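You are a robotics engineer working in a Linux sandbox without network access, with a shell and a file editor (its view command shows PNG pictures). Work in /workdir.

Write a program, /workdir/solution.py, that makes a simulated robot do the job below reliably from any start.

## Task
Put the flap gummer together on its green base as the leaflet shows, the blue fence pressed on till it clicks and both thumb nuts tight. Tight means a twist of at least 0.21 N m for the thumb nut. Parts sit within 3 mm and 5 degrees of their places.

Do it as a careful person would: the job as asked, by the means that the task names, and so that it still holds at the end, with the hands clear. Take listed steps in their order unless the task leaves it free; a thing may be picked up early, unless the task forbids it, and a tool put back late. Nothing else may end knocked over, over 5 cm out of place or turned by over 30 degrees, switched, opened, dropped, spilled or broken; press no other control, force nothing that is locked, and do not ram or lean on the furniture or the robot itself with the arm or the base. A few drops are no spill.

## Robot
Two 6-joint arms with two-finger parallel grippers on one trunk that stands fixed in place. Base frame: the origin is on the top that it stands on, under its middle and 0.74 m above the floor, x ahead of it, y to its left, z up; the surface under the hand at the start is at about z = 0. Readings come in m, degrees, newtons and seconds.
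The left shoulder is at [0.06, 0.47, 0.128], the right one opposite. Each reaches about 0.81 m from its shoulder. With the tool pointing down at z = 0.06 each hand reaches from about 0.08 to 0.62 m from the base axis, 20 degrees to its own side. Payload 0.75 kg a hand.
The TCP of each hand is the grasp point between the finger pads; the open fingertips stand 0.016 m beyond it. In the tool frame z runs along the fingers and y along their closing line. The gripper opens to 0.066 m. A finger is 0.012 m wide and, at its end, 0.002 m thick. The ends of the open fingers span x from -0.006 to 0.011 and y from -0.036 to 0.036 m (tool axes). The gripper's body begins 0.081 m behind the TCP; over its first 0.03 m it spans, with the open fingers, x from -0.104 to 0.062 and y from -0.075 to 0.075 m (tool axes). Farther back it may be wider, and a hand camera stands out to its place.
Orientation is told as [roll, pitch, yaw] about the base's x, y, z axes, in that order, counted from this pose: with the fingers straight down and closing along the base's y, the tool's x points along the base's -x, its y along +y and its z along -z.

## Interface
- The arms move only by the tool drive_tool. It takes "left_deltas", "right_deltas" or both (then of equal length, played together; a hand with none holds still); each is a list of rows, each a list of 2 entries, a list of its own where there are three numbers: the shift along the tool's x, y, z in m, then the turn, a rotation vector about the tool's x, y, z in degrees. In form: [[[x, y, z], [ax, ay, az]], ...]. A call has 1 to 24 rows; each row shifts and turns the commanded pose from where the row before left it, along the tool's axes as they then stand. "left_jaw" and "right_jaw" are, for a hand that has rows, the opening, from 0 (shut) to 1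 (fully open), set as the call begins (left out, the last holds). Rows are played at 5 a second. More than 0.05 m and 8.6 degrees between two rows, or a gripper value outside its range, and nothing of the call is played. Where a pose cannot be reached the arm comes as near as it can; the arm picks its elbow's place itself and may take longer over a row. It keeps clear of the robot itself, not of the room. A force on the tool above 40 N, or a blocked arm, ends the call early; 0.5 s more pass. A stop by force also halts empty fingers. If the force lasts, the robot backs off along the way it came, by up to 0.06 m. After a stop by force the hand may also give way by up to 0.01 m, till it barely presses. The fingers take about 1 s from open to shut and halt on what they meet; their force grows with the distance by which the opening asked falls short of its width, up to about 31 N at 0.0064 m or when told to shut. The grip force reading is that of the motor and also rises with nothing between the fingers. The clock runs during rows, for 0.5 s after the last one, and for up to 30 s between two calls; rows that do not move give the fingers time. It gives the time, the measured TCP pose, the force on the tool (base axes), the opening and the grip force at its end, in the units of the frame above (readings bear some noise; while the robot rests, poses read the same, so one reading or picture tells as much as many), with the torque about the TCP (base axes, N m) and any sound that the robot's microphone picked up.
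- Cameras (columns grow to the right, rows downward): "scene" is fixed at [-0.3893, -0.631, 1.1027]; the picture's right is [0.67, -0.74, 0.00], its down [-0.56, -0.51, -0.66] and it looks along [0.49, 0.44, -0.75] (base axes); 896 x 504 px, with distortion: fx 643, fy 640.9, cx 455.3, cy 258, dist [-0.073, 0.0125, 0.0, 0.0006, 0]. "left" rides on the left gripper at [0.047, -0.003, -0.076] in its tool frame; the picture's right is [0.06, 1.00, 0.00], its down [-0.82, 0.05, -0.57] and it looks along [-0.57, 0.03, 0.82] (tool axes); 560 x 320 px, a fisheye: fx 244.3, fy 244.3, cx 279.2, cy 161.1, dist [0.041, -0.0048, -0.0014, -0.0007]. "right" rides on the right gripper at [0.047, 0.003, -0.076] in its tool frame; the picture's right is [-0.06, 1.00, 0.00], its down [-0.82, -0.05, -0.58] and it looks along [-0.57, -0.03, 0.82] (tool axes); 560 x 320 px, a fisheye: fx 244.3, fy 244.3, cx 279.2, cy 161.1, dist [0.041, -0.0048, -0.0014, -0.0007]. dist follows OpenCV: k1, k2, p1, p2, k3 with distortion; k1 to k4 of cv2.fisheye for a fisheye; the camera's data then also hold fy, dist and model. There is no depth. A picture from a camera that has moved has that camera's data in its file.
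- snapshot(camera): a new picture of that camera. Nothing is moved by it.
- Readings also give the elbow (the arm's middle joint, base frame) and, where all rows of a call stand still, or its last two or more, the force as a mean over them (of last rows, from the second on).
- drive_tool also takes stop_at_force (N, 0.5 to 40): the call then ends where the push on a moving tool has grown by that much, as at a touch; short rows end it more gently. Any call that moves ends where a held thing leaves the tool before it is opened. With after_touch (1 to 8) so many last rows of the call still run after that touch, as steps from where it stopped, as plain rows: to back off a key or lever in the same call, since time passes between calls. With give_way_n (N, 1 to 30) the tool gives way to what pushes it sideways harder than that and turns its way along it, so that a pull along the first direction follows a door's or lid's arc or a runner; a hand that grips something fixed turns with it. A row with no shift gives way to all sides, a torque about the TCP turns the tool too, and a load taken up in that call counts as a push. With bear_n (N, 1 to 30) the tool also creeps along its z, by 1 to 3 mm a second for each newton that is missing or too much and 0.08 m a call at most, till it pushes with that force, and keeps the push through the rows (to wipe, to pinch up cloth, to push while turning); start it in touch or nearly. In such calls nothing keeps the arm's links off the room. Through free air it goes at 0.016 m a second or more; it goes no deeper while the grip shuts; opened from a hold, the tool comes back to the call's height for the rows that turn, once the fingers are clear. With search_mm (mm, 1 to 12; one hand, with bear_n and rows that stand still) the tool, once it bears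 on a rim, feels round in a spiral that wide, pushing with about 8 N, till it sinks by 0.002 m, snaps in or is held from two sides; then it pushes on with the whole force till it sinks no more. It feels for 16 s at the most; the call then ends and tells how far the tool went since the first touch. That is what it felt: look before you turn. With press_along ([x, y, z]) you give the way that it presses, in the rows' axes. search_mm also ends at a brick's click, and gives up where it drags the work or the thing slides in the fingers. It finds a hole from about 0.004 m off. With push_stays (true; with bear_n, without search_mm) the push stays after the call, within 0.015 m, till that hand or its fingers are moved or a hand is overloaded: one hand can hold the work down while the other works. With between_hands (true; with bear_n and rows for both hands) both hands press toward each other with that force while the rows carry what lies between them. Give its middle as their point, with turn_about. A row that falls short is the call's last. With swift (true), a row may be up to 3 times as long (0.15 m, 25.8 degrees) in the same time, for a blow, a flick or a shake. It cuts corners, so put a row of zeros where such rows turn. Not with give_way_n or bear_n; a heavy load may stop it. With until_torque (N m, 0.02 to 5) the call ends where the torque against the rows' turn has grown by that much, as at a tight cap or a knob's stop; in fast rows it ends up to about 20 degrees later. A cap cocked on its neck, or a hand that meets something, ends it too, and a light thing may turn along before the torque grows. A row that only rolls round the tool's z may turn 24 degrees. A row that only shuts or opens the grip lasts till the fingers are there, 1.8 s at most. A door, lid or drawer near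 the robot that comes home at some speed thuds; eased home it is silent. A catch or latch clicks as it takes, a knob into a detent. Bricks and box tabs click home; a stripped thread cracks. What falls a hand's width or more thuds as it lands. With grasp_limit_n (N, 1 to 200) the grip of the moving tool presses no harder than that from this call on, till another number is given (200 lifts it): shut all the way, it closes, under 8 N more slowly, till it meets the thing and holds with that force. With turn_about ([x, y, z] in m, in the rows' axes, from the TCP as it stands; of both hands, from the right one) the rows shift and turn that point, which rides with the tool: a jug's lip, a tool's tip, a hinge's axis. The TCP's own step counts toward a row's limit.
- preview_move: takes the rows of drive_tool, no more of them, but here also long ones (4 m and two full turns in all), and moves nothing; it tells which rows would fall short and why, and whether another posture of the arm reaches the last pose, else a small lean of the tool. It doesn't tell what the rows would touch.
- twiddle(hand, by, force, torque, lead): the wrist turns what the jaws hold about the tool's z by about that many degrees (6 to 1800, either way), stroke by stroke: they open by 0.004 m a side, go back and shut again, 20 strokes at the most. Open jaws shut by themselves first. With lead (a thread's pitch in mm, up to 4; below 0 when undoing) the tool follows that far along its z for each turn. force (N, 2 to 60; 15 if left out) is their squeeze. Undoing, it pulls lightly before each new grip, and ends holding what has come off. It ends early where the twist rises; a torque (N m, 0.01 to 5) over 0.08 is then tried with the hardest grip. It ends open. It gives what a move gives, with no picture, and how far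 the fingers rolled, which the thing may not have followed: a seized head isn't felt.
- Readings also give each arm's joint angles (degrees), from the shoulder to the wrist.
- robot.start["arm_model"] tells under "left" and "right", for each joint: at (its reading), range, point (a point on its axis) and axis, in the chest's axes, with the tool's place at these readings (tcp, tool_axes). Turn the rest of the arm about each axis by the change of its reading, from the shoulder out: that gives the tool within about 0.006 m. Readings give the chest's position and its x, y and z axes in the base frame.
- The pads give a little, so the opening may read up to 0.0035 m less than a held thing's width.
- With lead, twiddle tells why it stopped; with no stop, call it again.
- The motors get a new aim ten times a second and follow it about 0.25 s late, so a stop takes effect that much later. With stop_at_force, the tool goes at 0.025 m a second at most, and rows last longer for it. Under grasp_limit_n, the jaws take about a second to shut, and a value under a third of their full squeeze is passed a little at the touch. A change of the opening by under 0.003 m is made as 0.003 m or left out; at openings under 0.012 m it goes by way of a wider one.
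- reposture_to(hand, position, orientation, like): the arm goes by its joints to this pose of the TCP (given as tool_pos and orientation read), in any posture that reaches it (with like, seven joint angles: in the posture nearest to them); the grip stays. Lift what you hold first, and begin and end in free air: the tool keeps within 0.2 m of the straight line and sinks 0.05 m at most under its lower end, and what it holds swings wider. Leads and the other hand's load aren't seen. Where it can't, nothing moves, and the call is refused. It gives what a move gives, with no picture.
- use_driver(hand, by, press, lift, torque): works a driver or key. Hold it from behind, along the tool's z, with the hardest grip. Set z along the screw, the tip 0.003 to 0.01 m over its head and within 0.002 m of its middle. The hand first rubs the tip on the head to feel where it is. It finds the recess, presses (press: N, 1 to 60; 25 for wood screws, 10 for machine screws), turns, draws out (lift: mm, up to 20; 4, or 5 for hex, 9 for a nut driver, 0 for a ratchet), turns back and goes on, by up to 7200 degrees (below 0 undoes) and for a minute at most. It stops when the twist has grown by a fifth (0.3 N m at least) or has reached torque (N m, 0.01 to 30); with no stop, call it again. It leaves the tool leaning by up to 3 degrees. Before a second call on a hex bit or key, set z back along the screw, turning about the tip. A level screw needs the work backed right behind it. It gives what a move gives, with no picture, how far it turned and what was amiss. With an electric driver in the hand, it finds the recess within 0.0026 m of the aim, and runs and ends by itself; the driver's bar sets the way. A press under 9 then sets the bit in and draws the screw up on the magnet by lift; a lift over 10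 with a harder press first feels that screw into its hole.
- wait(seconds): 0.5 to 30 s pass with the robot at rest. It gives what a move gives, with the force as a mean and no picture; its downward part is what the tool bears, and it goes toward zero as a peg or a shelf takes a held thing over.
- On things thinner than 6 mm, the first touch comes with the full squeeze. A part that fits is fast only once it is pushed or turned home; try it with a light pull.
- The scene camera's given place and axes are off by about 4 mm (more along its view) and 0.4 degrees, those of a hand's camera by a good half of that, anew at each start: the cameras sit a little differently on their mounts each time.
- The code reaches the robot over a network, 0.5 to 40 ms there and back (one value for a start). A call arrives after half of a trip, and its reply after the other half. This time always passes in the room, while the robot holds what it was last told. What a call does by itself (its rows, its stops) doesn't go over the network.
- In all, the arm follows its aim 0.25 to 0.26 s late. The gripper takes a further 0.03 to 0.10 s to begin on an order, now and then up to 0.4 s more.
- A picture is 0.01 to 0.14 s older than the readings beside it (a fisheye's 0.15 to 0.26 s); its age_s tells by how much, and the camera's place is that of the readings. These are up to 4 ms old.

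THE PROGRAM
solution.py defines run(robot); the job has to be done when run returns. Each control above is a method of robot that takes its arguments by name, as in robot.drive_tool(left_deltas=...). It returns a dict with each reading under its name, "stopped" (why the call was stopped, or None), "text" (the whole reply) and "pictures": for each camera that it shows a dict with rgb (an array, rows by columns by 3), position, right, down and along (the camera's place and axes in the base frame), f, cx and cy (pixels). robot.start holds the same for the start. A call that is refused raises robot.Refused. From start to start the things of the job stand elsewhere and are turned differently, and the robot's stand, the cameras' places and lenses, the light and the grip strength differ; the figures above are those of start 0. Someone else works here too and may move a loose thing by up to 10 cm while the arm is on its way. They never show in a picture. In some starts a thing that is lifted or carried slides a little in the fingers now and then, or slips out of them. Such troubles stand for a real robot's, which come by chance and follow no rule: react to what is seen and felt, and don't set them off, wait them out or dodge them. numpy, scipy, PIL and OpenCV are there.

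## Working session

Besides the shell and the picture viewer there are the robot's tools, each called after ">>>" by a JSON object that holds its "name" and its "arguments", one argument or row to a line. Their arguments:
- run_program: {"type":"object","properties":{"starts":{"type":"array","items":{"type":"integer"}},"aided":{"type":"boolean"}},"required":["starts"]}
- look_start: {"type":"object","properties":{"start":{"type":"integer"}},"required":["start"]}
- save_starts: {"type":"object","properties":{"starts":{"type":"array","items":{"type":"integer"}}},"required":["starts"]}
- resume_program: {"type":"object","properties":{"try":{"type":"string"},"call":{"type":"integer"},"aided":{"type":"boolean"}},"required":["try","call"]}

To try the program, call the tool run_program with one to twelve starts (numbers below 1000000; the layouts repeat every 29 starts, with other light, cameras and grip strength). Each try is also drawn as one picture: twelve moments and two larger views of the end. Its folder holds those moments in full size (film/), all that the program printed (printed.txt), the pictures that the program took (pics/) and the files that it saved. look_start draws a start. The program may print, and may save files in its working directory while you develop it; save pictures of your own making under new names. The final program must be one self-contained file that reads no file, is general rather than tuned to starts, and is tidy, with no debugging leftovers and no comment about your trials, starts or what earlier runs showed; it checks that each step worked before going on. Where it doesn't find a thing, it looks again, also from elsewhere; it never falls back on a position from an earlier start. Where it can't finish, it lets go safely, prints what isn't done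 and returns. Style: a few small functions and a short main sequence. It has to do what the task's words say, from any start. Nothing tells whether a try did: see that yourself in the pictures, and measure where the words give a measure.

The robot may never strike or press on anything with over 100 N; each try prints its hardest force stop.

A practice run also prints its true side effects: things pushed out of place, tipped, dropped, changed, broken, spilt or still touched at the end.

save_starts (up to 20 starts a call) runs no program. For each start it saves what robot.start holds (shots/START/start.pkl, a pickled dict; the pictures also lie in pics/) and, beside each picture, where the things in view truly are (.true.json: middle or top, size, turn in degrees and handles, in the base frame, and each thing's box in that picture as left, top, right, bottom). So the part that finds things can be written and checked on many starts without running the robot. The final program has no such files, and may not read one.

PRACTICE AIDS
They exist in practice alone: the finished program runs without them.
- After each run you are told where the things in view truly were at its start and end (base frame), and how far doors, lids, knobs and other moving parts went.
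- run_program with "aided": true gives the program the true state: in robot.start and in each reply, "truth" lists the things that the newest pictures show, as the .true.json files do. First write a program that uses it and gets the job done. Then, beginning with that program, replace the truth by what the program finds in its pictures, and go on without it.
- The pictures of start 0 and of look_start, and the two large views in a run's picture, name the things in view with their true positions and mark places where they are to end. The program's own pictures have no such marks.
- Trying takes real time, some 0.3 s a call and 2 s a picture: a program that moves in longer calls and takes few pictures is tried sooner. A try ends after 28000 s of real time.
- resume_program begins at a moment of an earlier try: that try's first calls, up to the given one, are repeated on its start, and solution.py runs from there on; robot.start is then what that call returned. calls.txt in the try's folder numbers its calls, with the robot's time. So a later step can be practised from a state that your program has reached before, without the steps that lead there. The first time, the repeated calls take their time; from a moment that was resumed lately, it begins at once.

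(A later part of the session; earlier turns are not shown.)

View /workdir/v/a.png

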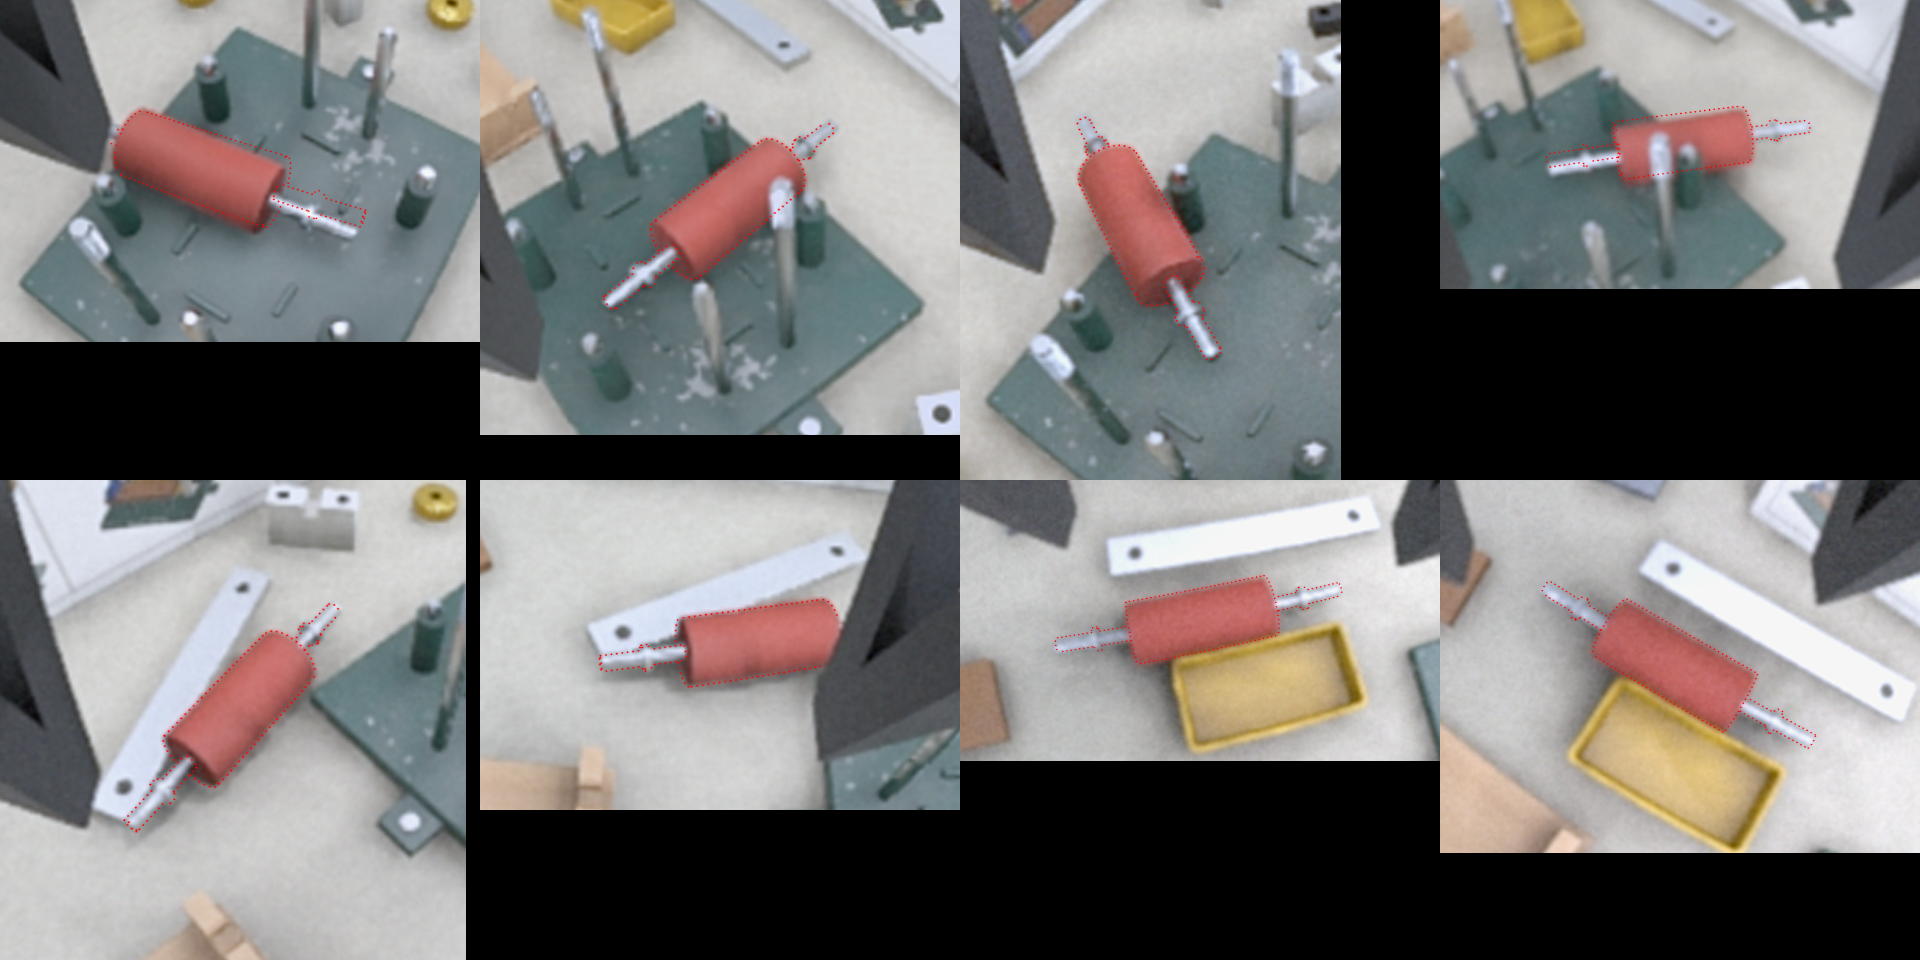

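```bash
cd /workdir && wc -l src/*.py && cat src/a_geometry.py src/b_parts.py
```

```text
  172 src/a_geometry.py
  126 src/b_parts.py
  292 src/c_vision.py
  206 src/d_arm.py
   55 src/e_room.py
  229 src/f_bench.py
  114 src/g_plan.py
 1194 total
from functools import cached_property

import cv2
import numpy as np
from scipy.optimize import least_squares
from scipy.sparse.csgraph import dijkstra
from scipy.spatial.transform import Rotation

MM = 1e-3
DEG = np.pi / 180
UP = np.array([0.0, 0.0, 1.0])
DOWN = np.diag([-1.0, 1.0, -1.0, 1.0])
inv = np.linalg.inv
norm = np.linalg.norm


class Trouble(Exception):
    """Something did not go as it should."""


# ---------------------------------------------------------------- poses

def pose(shift=(0, 0, 0), turn=(0, 0, 0)):
    """A 4 x 4 pose from a shift and a rotation vector."""
    T = np.eye(4)
    T[:3, :3] = cv2.Rodrigues(np.array(turn, float))[0]
    T[:3, 3] = shift
    return T


def flat(x=0.0, y=0.0, z=0.0, yaw=0.0):
    return pose((x, y, z), (0, 0, yaw))


def tilted(roll=0.0, lean=0.0):
    return pose(turn=(roll * DEG, lean * DEG, 0))


def raised(T, height):
    return flat(z=height) @ T


def step(d):
    return pose(d[:3], d[3:])


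def vector(T):
    """Shift and rotation vector of a pose, as six numbers."""
    return np.concatenate([T[..., :3, 3], Rotation.from_matrix(T[..., :3, :3]).as_rotvec()], -1)


def apply(T, points):
    return points @ T[:3, :3].T + T[:3, 3]


def unit(v):
    return v / np.maximum(norm(v, axis=-1, keepdims=True), 1e-12)


def heading(T):
    return np.arctan2(T[1, 0], T[0, 0])


def wrap(angle):
    return (angle + np.pi) % (2 * np.pi) - np.pi


# ---------------------------------------------------------------- shapes

def box(x0, x1, y0, y1, z0, z1, colour):
    ring = np.array([[x0, y0], [x1, y0], [x1, y1], [x0, y1]], float)
    return np.c_[ring, [z0] * 4], np.c_[ring, [z1] * 4], colour


def slab(length, width, z0, z1, colour):
    return box(-length / 2, length / 2, -width / 2, width / 2, z0, z1, colour)


def rod(x, y, z0, z1, r, colour, r1=None):
    """An upright cylinder or cone."""
    a = np.linspace(0, 2 * np.pi, 24 if r > 6 else 16, endpoint=False)
    ring = np.c_[np.cos(a), np.sin(a)] * (1 + 3.3 / len(a) ** 2)
    return np.c_[ring * r + [x, y], a * 0 + z0], np.c_[ring * (r1 or r) + [x, y], a * 0 + z1], colour


def drum(x0, x1, r, colour):
    """A cylinder that lies along x."""
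    low, high, _ = rod(0, 0, x0, x1, r, colour)
    return low[:, [2, 0, 1]], high[:, [2, 0, 1]], colour


def holes(x, z, r):
    """The dark mouths of two holes, at x and -x."""
    return [rod(at, 0, z - 0.05, z + 0.05, r, 'hole') for at in {x, -x}]


class Shape:
    """Convex solids, each given in mm by two rings of corners and a colour. Unless faceted, only its outline shows."""

    def __init__(self, *solids, faceted=True):
        self.faceted = faceted
        normals, offsets, ends, sides, self.first, owner = [], [], [], [], [], []
        for index, (low, high, _) in enumerate(solids):
            low, high = np.array(low) * MM, np.array(high) * MM
            n, k = len(low), len(owner)
            i = np.arange(n)
            j = np.roll(i, -1)
            caps = [np.cross(r - r[0], r[j] - r[0]).sum(0) for r in (low, high)]
            facing = unit(np.vstack([np.cross(high[j] - low, high - low[j]), caps]))
            middles = np.vstack([(low + high + low[j] + high[j]) / 4, low.mean(0), high.mean(0)])
            facing *= np.sign(((middles - middles[-2:].mean(0)) * facing).sum(1))[:, None]
            normals.append(facing)
            offsets.append((middles * facing).sum(1))
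            ends.append(np.stack([np.vstack([low, high, low]), np.vstack([low[j], high[j], high])], 1))
            sides.append(k + np.c_[np.r_[i, i, i], np.r_[i * 0 + n, i * 0 + n + 1, np.roll(i, 1)]])
            self.first.append(k)
            owner += [index] * (n + 2)
        self.normals, self.offsets = np.vstack(normals), np.concatenate(offsets)
        self.ends, self.sides, self.owner = np.vstack(ends), np.vstack(sides), np.array(owner)
        self.colours = [solid[2] for solid in solids]
        self.crease = self.normals[self.sides].prod(1).sum(1) < 0.8
        self.low, self.high = self.ends.min((0, 1)), self.ends.max((0, 1))
        corners = [np.vstack(solid[:2]) * MM for solid in solids if solid[2] != 'hole']
        self.boxes = np.array([[c.min(0), c.max(0)] for c in corners])

    def cast(self, eye, rays):
        """Distance along each ray to the shape (inf for a miss), and the face that it meets."""
        depth, face = np.full(len(rays), np.inf), np.zeros(len(rays), int)
        rays = np.where(abs(rays) < 1e-9, 1e-9, rays)
        bounds = (np.array([self.low, self.high]) - eye)[:, None] / rays
        near = np.flatnonzero(bounds.min(0).max(1) < bounds.max(0).min(1))
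        slope = (rays[near] @ self.normals.T).astype(np.float32) + np.float32(1e-12)
        t = (self.offsets - self.normals @ eye).astype(np.float32) / slope
        entering = np.where(slope < 0, t, -np.inf)
        enter = np.maximum.reduceat(entering, self.first, axis=1)
        leave = np.minimum.reduceat(np.where(slope > 0, t, np.inf), self.first, axis=1)
        enter[(enter > leave) | (enter < 0)] = np.inf
        depth[near] = enter.min(1)
        face[near] = np.where(self.owner == enter.argmin(1)[:, None], entering, -np.inf).argmax(1)
        return depth, face

    def outline(self, eye):
        """Numbers of the edges that can show from this eye: creases and silhouettes."""
        front = (self.normals @ eye > self.offsets)[self.sides]
        return np.flatnonzero((self.crease & front.any(1)) | (front[:, 0] != front[:, 1]))

    @cached_property
    def dots(self):
        """Points that fill the shape's boxes."""
        grids = [np.meshgrid(*(np.linspace(a, b, int((b - a) / 0.02) + 2) for a, b in zip(*ends))) for ends in self.boxes]
        return np.vstack([np.stack(grid, -1).reshape(-1, 3) for grid in grids])


class Thing:
    """A shape at a place, to be given a berth of pad."""

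    def __init__(self, shape, T, pad=0.0):
        self.shape, self.pose, self.pad = shape, T, pad


def clearance(balls, radii, things, most=0.04):
    """The least gap between each set of balls and some things."""
    points, radii = balls.reshape(-1, 3).astype(np.float32), np.broadcast_to(radii, balls.shape[:-1]).ravel()
    gap = np.full(len(points), most)
    for thing in things:
        shape, local = thing.shape, apply(inv(thing.pose).astype(np.float32), points)
        x, y, z = np.maximum(np.float32(shape.low) - local, local - np.float32(shape.high)).T
        near = np.flatnonzero(np.maximum(np.maximum(x, y), z) < radii + thing.pad + gap)
        out = np.maximum(shape.boxes[:, 0] - local[near, None], local[near, None] - shape.boxes[:, 1])
        distance = (norm(np.maximum(out, 0), axis=-1) + np.minimum(out.max(-1), 0)).min(1)
        gap[near] = np.minimum(gap[near], distance - radii[near] - thing.pad)
    return gap.reshape(balls.shape[:-1]).min(-1)


# ---------------------------------------------------------------- the kit

# Red, green and blue against the table; how far an edge can be relied on; how much hue and brightness vary.
COLOURS = {
    'table': (1.0, 1.0, 1.0, 1.0, 0.02, 0.5), 'hole': (0.22, 0.21, 0.21, 0.9, 0.1, 1.0),
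    'green': (0.34, 0.46, 0.48, 1.0, 0.045, 0.6), 'white': (1.12, 1.15, 1.24, 0.8, 0.022, 0.35),
    'black': (0.32, 0.34, 0.39, 1.0, 0.05, 0.7), 'blue': (0.4, 0.58, 1.0, 1.0, 0.12, 0.9),
    'brass': (0.95, 0.77, 0.33, 1.0, 0.11, 0.9), 'red': (0.88, 0.37, 0.36, 1.0, 0.08, 0.7),
    'brown': (0.75, 0.55, 0.41, 1.0, 0.04, 0.5), 'grey': (0.7, 0.76, 0.89, 0.9, 0.028, 0.45),
    'alloy': (1.13, 1.19, 1.35, 0.5, 0.028, 0.45), 'steel': (0.9, 0.93, 1.0, 0.2, 0.1, 1.0),
    'wood': (1.0, 0.82, 0.68, 0.9, 0.04, 0.5), 'finger': (0.24, 0.24, 0.27, 0.99, 0.1, 1.0),
}
BOTH = (1, -1)
LEANS = (-30, -21, -13, -6, 0, 6, 13, 21, 30)
FINGERTIP = np.array([3, 0, 16]) * MM


def finger_shape(width):
    solids = []
    for s in BOTH:
        y = s * (width / 2 / MM + np.array([0, 0.8, 4.2, 26.9, 6.1, 24.2]))
        solids.append(([(8.3, y[0], 16), (8.3, y[1], 16), (-1.6, y[1], 16), (-1.6, y[0], 16)],
                       [(20.7, y[2], -45), (20.7, y[3], -45), (-19, y[3], -45), (-19, y[2], -45)], 'finger'))
        low, high, _ = drum(y[4], y[5], 9.75, 'finger')
        solids.append((*(ring[:, [1, 0, 2]] + [18.2, 0, -51.2] for ring in (low, high)), 'finger'))
        solids.append(box(-21, 22, y[2] + s, y[5], -80, -45, 'finger'))
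    return Shape(*solids, faceted=False)


def pin(x, y, z0, z1):
    return rod(x, y, z0, z1 - 2, 4, 'steel'), rod(x, y, z1 - 2, z1, 4, 'steel', 2.5)


def base_shape():
    solids = [slab(174.7, 198.4, 0, 12, 'green')]
    for s in BOTH:
        solids += [box(-12, 12, s * 98, s * 122, 0, 8, 'green'), box(-11.5, 11.5, s * 51.3, s * 54.3, 12, 16.5, 'green'),
                   *pin(19, s * 72, 12, 127), *pin(-19, s * 72, 12, 100)]
        for t in BOTH:
            solids += [rod(t * 60, s * 40, 12, 52, 7.8, 'green'), *pin(t * 60, s * 40, 52, 61),
                       box(t * 27.5, t * 30.5, s * 22, s * 40, 12, 16.5, 'green')]
    return Shape(*solids)


def pan_shape():
    corners = [(s * x, t * y) for s, t in ((1, 1), (-1, 1), (-1, -1), (1, -1))
               for x, y in ((50, 21.5), (48.7, 24.7), (45.5, 26))[::s * t]]
    return Shape((np.c_[corners, [0] * 12], np.c_[corners, [22] * 12], 'brass'), faceted=False)


def block_shape():
    cheeks = [box(s * 4.3, s * 28, -9, 9, 27.5, 36.5, 'white') for s in BOTH]
    for _, top, _ in cheeks:
        top[[0, 3], 0] *= 1.55
    return Shape(slab(56, 18, 0, 27.5, 'white'), *cheeks, *holes(19, 36.5, 4.6))


def roller_shape(colour, radius, *more):
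    axles = [drum(s * a, s * b, r, 'steel') for s in BOTH for a, b, r in ((40, 83, 4), (58.4, 61.6, 6.6))]
    return Shape(drum(-40, 40, radius, colour), *axles, *more, faceted=False)


class Kind:
    """A kind of part. Its frame has x along it and lies in its underside; a roller's lies on its axis.

    face: length, width and height of what shows from above. holes: their distance from the middle.
    grip: how high the fingertips go, then where along it they may, the best place first. turns: its symmetry.
    """

    def __init__(self, name, count, shape, face, grip=(0, 0), holes=None, turns=2):
        self.name, self.count, self.shape, self.holes = name, count, shape, holes
        self.face, self.colour, self.rise = np.array(face) * MM, shape.colours[0], max(-shape.boxes[0, 0, 2], 0)
        self.width, self.rolls = 2 * shape.boxes[0, 1, 1], self.rise > 0
        self.opening = min(self.width + 20 * MM, 66 * MM)
        self.turns = np.array([flat(yaw=2 * np.pi * k / turns) for k in range(turns)])
        grips = [(x, lean, yaw) for x in grip[1:] for lean in LEANS for yaw in (0, np.pi)]
        self.grips = np.array([flat(x * MM, 0, grip[0] * MM) @ tilted(lean=lean) @ flat(yaw=yaw) @ DOWN @ pose(-FINGERTIP)
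                               for x, lean, yaw in grips])
        self.merit = np.array([-((x - grip[1]) / 15) ** 2 - (lean / 12) ** 2 for x, lean, _ in grips])


BASE = Kind('base', 1, base_shape(), (175, 198, 12))
REST = Kind('roller rest', 1, Shape(slab(164, 120, 0, 6, 'wood'), *(box(s * 67, s * 77, -60, 60, 6, 34, 'wood') for s in BOTH)),
            (164, 120, 6))
PAN = Kind('paste pan', 1, pan_shape(), (100, 52, 14), (13, 0, -10, 10, -20, 20))
BLOCK = Kind('bearing block', 4, block_shape(), (56, 18, 36.5), (25, 16, 11), 19)
GUMMER = Kind('gumming roller', 1, roller_shape('brass', 16.6, drum(87, 100, 20.7, 'black')), (80, 34, 22), (-6, 5, -8, 18), turns=1)
RUBBER = Kind('rubber roller', 1, roller_shape('red', 17.65), (80, 36, 22), (-7, 0, -15, 15))
FEED = Kind('feed board', 1, Shape(slab(140, 48, 0, 10, 'brown'), *holes(40, 10, 4.5),
                                   *(rod(58, s * 13, 10, 20, 3, 'steel') for s in BOTH)),
            (140, 48, 10), (2, 0, -15, 15, -30, 30), 40, turns=1)
DELIVERY = Kind('delivery board', 1, Shape(slab(140, 48, 0, 10, 'grey'), *holes(40, 10, 4.5)),
                (140, 48, 10), (2, 0, -15, 15, -30, 30), 40)
FENCE = Kind('paper fence', 1, Shape(slab(44, 14, 0, 16, 'blue'), *holes(13, 16, 3.4)), (44, 14, 16), (4, 0), 13)
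CAP = Kind('bearing cap', 2, Shape(slab(56, 18, 0, 16, 'black'), *holes(19, 16, 4.6)), (56, 18, 16), (3.5, 14, 7), 19)
BAR = Kind('tie bar', 1, Shape(slab(176, 24, 0, 10, 'alloy'), *holes(72, 10, 4.5)),
           (176, 24, 10), (2, 0, -15, 15, -30, 30), 72)
NUT = Kind('thumb nut', 2, Shape(rod(0, 0, 2, 13, 15, 'brass'), rod(0, 0, 0, 2, 13.5, 'brass', 15),
                                 rod(0, 0, 13, 15, 15, 'brass', 13.5), *holes(0, 15, 4.1), faceted=False),
           (27, 27, 15), (3.5, 0), 0, turns=12)
KINDS = (GUMMER, RUBBER, PAN, FEED, DELIVERY, BAR, BLOCK, CAP, FENCE, NUT, REST)


class Seat:
    """A part's place on the base. entry: how far above it the part first meets what guides it."""

    def __init__(self, kind, x, y, z, yaw, entry):
        self.kind, self.pose, self.entry = kind, flat(x * MM, y * MM, z * MM, yaw * DEG), entry * MM
        self.hover = max(self.entry + 0.025, (0.145 if kind.rolls else 0.09) - z * MM)


LEAFLET = (
    Seat(PAN, 0, 0, 12, 90, 5),
    *(Seat(BLOCK, 0, s * 72, 12, 0, 115) for s in BOTH),
    Seat(GUMMER, 0, 0, 43.5, -90, 12),
    Seat(FEED, -60, 0, 52, 90, 9),
    Seat(DELIVERY, 60, 0, 52, 90, 9),
    Seat(FENCE, -60, 58, 62, 0, 10),
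    *(Seat(BLOCK, 0, s * 72, 48.5, 0, 78.5) for s in BOTH),
    Seat(RUBBER, 0, 0, 80, 90, 12),
    *(Seat(CAP, 0, s * 72, 85, 0, 42) for s in BOTH),
    Seat(BAR, 19, 0, 101, 90, 26),
    *(Seat(NUT, 19, s * 72, 111, 0, 16) for s in BOTH),
)
```

```bash
cd /workdir && cat src/c_vision.py
```

```text
# ---------------------------------------------------------------- pictures

class View:
    """A picture, scaled so that the table reads (1, 1, 1), with its camera and what hides parts of it."""

    def __init__(self, picture, camera, hiding=()):
        self.pose, self.hiding = camera, list(hiding)
        self.focal = np.array([picture['f'], picture['fy']])
        self.centre = np.array([picture['cx'], picture['cy']])
        self.dist, self.fisheye = np.array(picture['dist'], float), picture['model'] == 'fisheye'
        self.rgb, self.range = picture['rgb'], 0.6 if self.fisheye else 3.0
        self.size = np.array(self.rgb.shape[1::-1])
        self.image = self.rgb.astype(np.float32) / self.table_colour()
        self.slopes = {}

    def lens(self, square):
        k = self.dist if self.fisheye else np.r_[self.dist[[0, 1, 4]], 0]
        return 1 + square * (k[0] + square * (k[1] + square * (k[2] + square * k[3])))

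    def project(self, points):
        """Pixels of points in the room."""
        X = (points - self.pose[:3, 3]) @ self.pose[:3, :3]
        r = np.hypot(X[..., 0], X[..., 1]) + 1e-9
        off_axis = np.minimum(np.arctan2(r, X[..., 2]), 1.5 if self.fisheye else 1.0)
        a = off_axis if self.fisheye else np.tan(off_axis)
        return X[..., :2] * (a * self.lens(a * a) / r)[..., None] * self.focal + self.centre

    def rays(self, pixels):
        m = (pixels - self.centre) / self.focal
        a = r = norm(m, axis=-1) + 1e-9
        for _ in range(4):
            a = r / self.lens(np.minimum(a * a, 2.2))
        a = a if self.fisheye else np.arctan(a)
        return np.concatenate([m * (np.sin(a) / r)[..., None], np.cos(a)[..., None]], -1) @ self.pose[:3, :3].T

    def ground(self, pixels, z=0.0):
        """Where the rays of these pixels meet the level z."""
        rays, eye = self.rays(pixels), self.pose[:3, 3]
        return eye + rays * ((z - eye[2]) / np.minimum(rays[..., 2], -0.02))[..., None]

    def inside(self, pixels, margin=3):
        within = ((pixels >= margin) & (pixels < self.size - 1 - margin)).all(-1)
        return within & (norm(pixels - self.centre, axis=-1) < 276 - margin) if self.fisheye else within

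    def grid(self, gap):
        return np.stack(np.meshgrid(*(np.arange(0, n, gap) for n in self.size)), -1)

    def table_colour(self):
        spots = self.ground(self.grid(4))
        rgb = self.rgb[::4, ::4].astype(np.float32) + 1
        tint = rgb[..., 2] / rgb[..., 0]
        likely = (abs(spots[..., 0] - 0.27) < 0.33) & (abs(spots[..., 1]) < 0.7) & (tint > 0.62) & (tint < 1.0)
        likely &= rgb[..., 1] > 0.62 * np.percentile(rgb[..., 1], 92)
        return np.median(rgb[likely] if likely.sum() > 50 else rgb.reshape(-1, 3), axis=0)

    @cached_property
    def clear(self):
        """Which pixels show the room, and not the fingers or the lens's rim."""
        pixels = self.grid(4).astype(float) + 1.5
        hidden = self.trace(self.rays(pixels).reshape(-1, 3), self.hiding)[1].reshape(pixels.shape[:2]) >= 0
        hidden = cv2.dilate((hidden | ~self.inside(pixels, 0)).astype(np.uint8), np.ones((3, 3)))
        return cv2.resize(1 - hidden, tuple(self.size), interpolation=cv2.INTER_NEAREST).astype(np.float32)

    def slope(self, blur):
        """Colour gradients along the columns and rows, scaled to the height of a step."""
        if blur not in self.slopes:
            soft = cv2.GaussianBlur(self.image, (0, 0), blur) * np.hypot(blur, 1.3) * 2.5 / 8
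            self.slopes[blur] = np.stack([cv2.Sobel(soft, -1, 1, 0), cv2.Sobel(soft, -1, 0, 1)], 2)
        return self.slopes[blur]

    def trace(self, rays, bodies):
        """For each ray: the distance to the nearest body, that body's number, its colour and its normal."""
        depth, which = np.full(len(rays), np.inf), np.full(len(rays), -1)
        colour, normal = np.ones((len(rays), 4)), np.tile(UP, (len(rays), 1))
        for index, (shape, T) in enumerate(bodies):
            d, face = shape.cast(apply(inv(T), self.pose[:3, 3]), rays @ T[:3, :3])
            hit = d < depth
            depth[hit], which[hit] = d[hit], index
            colour[hit] = np.array([COLOURS[name][:4] for name in shape.colours])[shape.owner[face[hit]]]
            normal[hit] = shape.normals[face[hit]] @ T[:3, :3].T if shape.faceted else UP
        colour[:, :3] *= 0.68 + 0.32 * normal[:, 2:]
        return depth, which, colour, normal


class Edges:
    """Points along the visible edges of some bodies, with the step in colour to expect across each."""

    def __init__(self, view, bodies, around=(), gap=2.5, most=900):
        eye = view.pose[:3, 3]
        ends = np.vstack([apply(T, shape.ends[shape.outline(apply(inv(T), eye))]) for shape, T in bodies])
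        tips = view.project(ends)
        length = np.minimum(norm(tips[:, 1] - tips[:, 0], axis=1), 500)
        total = np.r_[0, np.cumsum(length)]
        marks = np.arange(gap / 2, total[-1], max(gap, total[-1] / most / 3))
        i = np.searchsorted(total, marks) - 1
        along = ends[i, 1] - ends[i, 0]
        points = ends[i, 0] + along * ((marks - total[i]) / length[i])[:, None]
        keep = view.inside(view.project(points))
        points, along = points[keep], along[keep]
        pixels = view.project(points)
        across = unit(view.project(points + 1e-3 * along) - pixels)[:, ::-1] * [1, -1]
        rays = view.rays(pixels + np.array([0, -1, 1])[:, None, None] * across).reshape(-1, 3)
        depth, which, colour, normal = (a.reshape(3, len(points), *a.shape[1:])
                                        for a in view.trace(rays, [*bodies, *around]))
        distance = norm(points - eye, axis=1)
        ours = (which >= 0) & (which < len(bodies))
        keep = (depth[0] > distance - 1.2 * MM) & ours[1:].any(0) & (ours | (depth > distance - 4 * MM)).all(0)
        change = colour[2, :, :3] - colour[1, :, :3]
        keep &= (norm(change, axis=1) > 0.12) | ((normal[1] * normal[2]).sum(1) < 0.7)
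        for margin in (-3, 3):
            keep[keep] = view.trace(view.rays(pixels[keep] + margin * across[keep]), view.hiding)[1] < 0
        self.points, self.pixels, self.across = points[keep], pixels[keep], across[keep]
        change = change[keep]
        self.expected = unit(change - 0.7 * change.mean(1, keepdims=True))
        self.height = (change * self.expected).sum(1)
        self.sure = np.minimum(self.height / 0.18, 1) * colour[1:, keep, 3].min(0)
        shaded = self.points[:, 2] < min(ends[..., 2].min() + 2.5 * MM, 9 * MM)
        self.weight = np.where(shaded, 0.25, 1.0) * (self.sure + 0.2)

    def response(self, steps):
        """How well measured colour steps (edge by sample by 3) fit the expected ones."""
        signed = (steps * self.expected[:, None]).sum(-1)
        return self.sure[:, None] * signed + (1 - self.sure[:, None]) * norm(steps, axis=-1)

    def motion(self, view, frame):
        """Pixel shifts of the points for each of the six small motions of a frame."""
        local = apply(inv(frame), self.points)
        moved = [view.project(apply(frame @ step(d), local)) for d in np.eye(6) * 1e-5]
        return (np.stack(moved, -1) - self.pixels[..., None]) / 1e-5

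    def match(self, view, reach):
        """Distance across each edge to the step that fits best, and that step's height."""
        offsets = np.arange(-reach - 0.5, reach + 0.51, 0.5)
        where = (self.pixels[:, None] + offsets[:, None] * self.across[:, None]).astype(np.float32)
        slopes = view.slope(0.8)
        steps = sum(cv2.remap(slopes[:, :, k], where, None, cv2.INTER_CUBIC) * self.across[:, k, None, None]
                    for k in (0, 1))
        g = np.maximum(self.response(steps), 0)
        before, here, after = g[:, :-2], g[:, 1:-1], g[:, 2:]
        peaks = ((here >= before) & (here > after)) * here
        best = (np.sqrt(peaks) * np.exp(-0.8 * (offsets[1:-1] / reach) ** 2)).argmax(1)
        fine = 0.25 * (before - after) / np.minimum(before - 2 * here + after, -1e-6)
        rows = np.arange(len(best))
        return offsets[1:-1][best] + np.clip(fine[rows, best], -0.3, 0.3), peaks[rows, best]


def spread(shift, turn):
    """The covariance of a pose that may be off by so many mm and degrees, about or along each axis."""
    return np.diag(np.r_[np.ones(3) * shift * MM, np.ones(3) * turn * DEG] ** 2)


class Fit:
    """A fitted pose, with its information matrix and the share and number of edge points that agree."""

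    def __init__(self, T, information=np.zeros((6, 6)), share=0.0, count=0):
        self.pose, self.information, self.share, self.count = T, information, share, count


def search_edges(view, edges, frame, doubt):
    """The small motion of a frame that lays the edges best on the picture, by sampling ever more narrowly."""
    random = np.random.default_rng(0)
    pick = np.sort(random.permutation(len(edges.points))[:260])
    motion, sure = edges.motion(view, frame)[pick], edges.sure[pick, None]
    height, across = edges.height[pick, None], edges.across[pick]
    mean, root = np.zeros(6), np.linalg.cholesky(doubt)
    for count in (1500, 700, 400, 300, 300):
        blur = np.clip(np.median(norm(motion @ root, axis=(1, 2))) / 4, 1, 4).round()
        tries = np.vstack([mean, mean + random.normal(size=(count, 6)) @ root.T])
        at = edges.pixels[pick, :, None] + motion @ tries.T
        u, v = (np.clip(at[:, k] + 0.5, 0, view.size[k] - 1).astype(int) for k in (0, 1))
        steps = np.einsum('ptkc,pk->ptc', view.slope(blur)[v, u], across.astype(np.float32))
        signed = np.einsum('ptc,pc->pt', steps, edges.expected[pick])
        response = sure * signed + (1 - sure) * norm(steps, axis=-1)
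        weight = np.sqrt(height + 0.1) * edges.weight[pick, None]
        score = (weight * np.tanh(1.5 * response / (height + 0.15))).sum(0) / weight.sum()
        score -= 0.004 * (tries @ inv(doubt) * tries).sum(1)
        best = tries[np.argsort(-score)[:count // 40]]
        mean = best[:3].mean(0)
        root = np.linalg.cholesky(0.9 * np.cov(best.T) + 0.1 * root @ root.T)
    return best[0]


def fit_pose(view, bodies, doubt, around=(), coarse=True):
    """Move bodies together till their edges lie on the picture. doubt: the covariance of the first one's pose."""
    first = frame = bodies[0][1]
    for reach in ((None, 3.5, 2.5, 2.0) if coarse else (3.5, 2.5, 2.0)):
        edges = Edges(view, [(shape, frame @ inv(first) @ T) for shape, T in bodies], around)
        if len(edges.points) < 12:
            return Fit(first)
        if reach is None:
            frame = frame @ step(search_edges(view, edges, frame, doubt))
            continue
        offset, height = edges.match(view, reach)
        slope = np.einsum('pk,pkm->pm', edges.across, edges.motion(view, frame))
        weight, change = np.clip((height - 0.02) / 0.14, 0, 1) * edges.weight, np.zeros(6)
        prior, gone = inv(doubt), vector(inv(first) @ frame)
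        for _ in range(8):
            robust = weight / (1 + ((offset - slope @ change) / (0.22 * reach)) ** 2)
            information = slope.T @ (slope * robust[:, None])
            change = np.linalg.solve(information + prior, slope.T @ (robust * offset) - prior @ gone)
        frame = frame @ step(change)
        agree = (abs(offset - slope @ change) < 1.0) & (height > 0.025 + 0.2 * edges.height * edges.sure)
        result = Fit(frame, information, np.average(agree, weights=edges.weight), agree.sum())
    return result


def likeness(image, name):
    """How well each pixel has a colour of the kit, from 0 to 1."""
    *colour, _, hue_range, light_range = COLOURS[name]
    total = image.sum(-1, keepdims=True) + 0.02
    hue = ((image / total - np.float32(colour) / sum(colour)) ** 2).sum(-1) / hue_range ** 2
    light = np.log(total[..., 0] / sum(colour)) ** 2 / light_range ** 2
    return 1 / (1 + (hue + light) ** 2)


def match_probes(probes, yaws, cell):
    """The best sum of probes (map, x, y, weight) about each cell of some maps, and the turn at which it comes."""
    pad = int(max(np.hypot(x, y) for _, x, y, _ in probes) / cell) + 2
    padded = {id(layer): np.pad(layer.astype(np.float32), pad) for layer, *_ in probes}
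    h, w = probes[0][0].shape
    best, turn = np.zeros((2, h, w), np.float32)
    for yaw in yaws:
        score = np.zeros_like(best)
        for layer, x, y, weight in probes:
            j, i = (apply(flat(yaw=yaw), np.array([x, y, 0]))[:2] / cell).round().astype(int) + pad
            cv2.scaleAdd(padded[id(layer)][i:i + h, j:j + w], weight, score, score)
        turn[score > best], best = yaw, np.maximum(best, score)
    return best, turn


def spot(view, kind, middle, reach, most=4, covers=()):
    """Likely poses, with scores, of a kind that lies within reach of a point: by its colour, outline and holes."""
    length, width, top = kind.face
    cell = 2.5 * MM if kind.holes is not None else width / 12
    steps = np.arange(-reach - length / 2, reach + length / 2, cell)
    cells = np.stack(np.meshgrid(middle[0] + steps, middle[1] + steps, top), -1)[:, :, 0].astype(np.float32)
    pixels = view.project(cells).astype(np.float32)
    clear = view.clear.copy()
    for shape, T in covers:
        cv2.fillConvexPoly(clear, cv2.convexHull(view.project(apply(T, shape.ends[:72, 0])).astype(np.int32)), 0)
    seen = cv2.remap(clear, pixels, None, cv2.INTER_NEAREST) * (norm(cells - view.pose[:3, 3], axis=-1) < view.range)
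    x, y, w, h = cv2.boundingRect(seen.astype(np.uint8))
    if min(w, h) < 8:
        return []
    cells, pixels, seen = (a[y:y + h, x:x + w] for a in (cells, pixels, seen))
    image = cv2.remap(view.image, pixels, None, cv2.INTER_LINEAR)
    like = (likeness(image, kind.colour) - 0.5) * seen
    face, rim = cv2.blur(like, (int(0.4 * width / cell) * 2 + 1,) * 2), cv2.blur(like, (3, 3))
    along, gap = np.linspace(-1, 1, int(length / width) + 1), 2.2 * cell
    probes = [(face, a * (length - width) / 2, 0, 1 / len(along)) for a in along]
    probes += [(rim, a * length * 0.4, s * (width / 2 + gap), -0.1) for a in (-1, 0, 1) for s in BOTH]
    probes += [(rim, s * (length / 2 + gap), t * width / 4, -0.1) for s in BOTH for t in BOTH]
    if kind.holes is not None:
        grey = image.mean(-1) + 0.03
        dots = 1 - grey / cv2.morphologyEx(grey, cv2.MORPH_CLOSE, cv2.getStructuringElement(cv2.MORPH_ELLIPSE, (7, 7)))
        dots = np.minimum(cv2.GaussianBlur(dots * seen, (0, 0), 1.0), 0.4)
        probes += [(dots, s * kind.holes * MM, 0, 0.6) for s in BOTH]
    yaws = np.linspace(-0.1, 0.1, 5) if kind is BASE else np.arange(0, np.pi, 3.5 * cell / length)
    best, turn = match_probes(probes, yaws, cell)
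    peaks = (best >= cv2.dilate(best, np.ones((9, 9)))) & (best > 0.3) & (norm(cells[..., :2] - middle[:2], axis=-1) < reach)
    found = sorted(zip(best[peaks], turn[peaks], cells[peaks]), key=lambda peak: -peak[0])[:most]
    return [(score, flat(*at[:2], kind.rise, yaw)) for score, yaw, at in found]


def colour_match(view, shape, T, around):
    """How well the picture has the shape's colours where the shape would show."""
    corners = view.project(apply(T, shape.ends[:, 0]))
    pixels = np.stack(np.meshgrid(*np.linspace(corners.min(0), corners.max(0), 40).T), -1).reshape(-1, 2)
    pixels = pixels[view.inside(pixels)]
    _, which, colour, _ = view.trace(view.rays(pixels), [(shape, T), *around, *view.hiding])
    u, v = pixels.round().astype(int).T
    scores = []
    for name in set(shape.colours) - {'steel', 'hole'}:
        shown = (which == 0) & (norm(unit(colour[:, :3]) - unit(np.array(COLOURS[name][:3])), axis=1) < 1e-3)
        if shown.sum() > 5:
            scores.append(likeness(view.image[v[shown], u[shown]], name).mean())
    return np.prod(scores) ** (1 / len(scores)) if scores else 0.0


def fit_part(view, kind, T, around=(), slide=4, depth=3, tilt=1, ways=(0,)):
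    """Fit a part that lies near the pose T, trying it turned in the given ways. The share also tells its colour."""
    fits = []
    for way in ways:
        start = T @ flat(yaw=way)
        doubt = spread([slide, slide, 1], [min(tilt, 2), tilt, 3.5])
        ray = unit(apply(inv(start), view.pose[:3, 3]))
        doubt[:3, :3] += np.outer(ray, ray) * (depth * MM / ray[2]) ** 2
        fit = fit_pose(view, [(kind.shape, start)], doubt, around)
        fit.colour = colour_match(view, kind.shape, fit.pose, around)
        fits.append(fit)
    return max(fits, key=lambda fit: fit.share * fit.count ** 0.5 * (fit.colour + 0.2))
```

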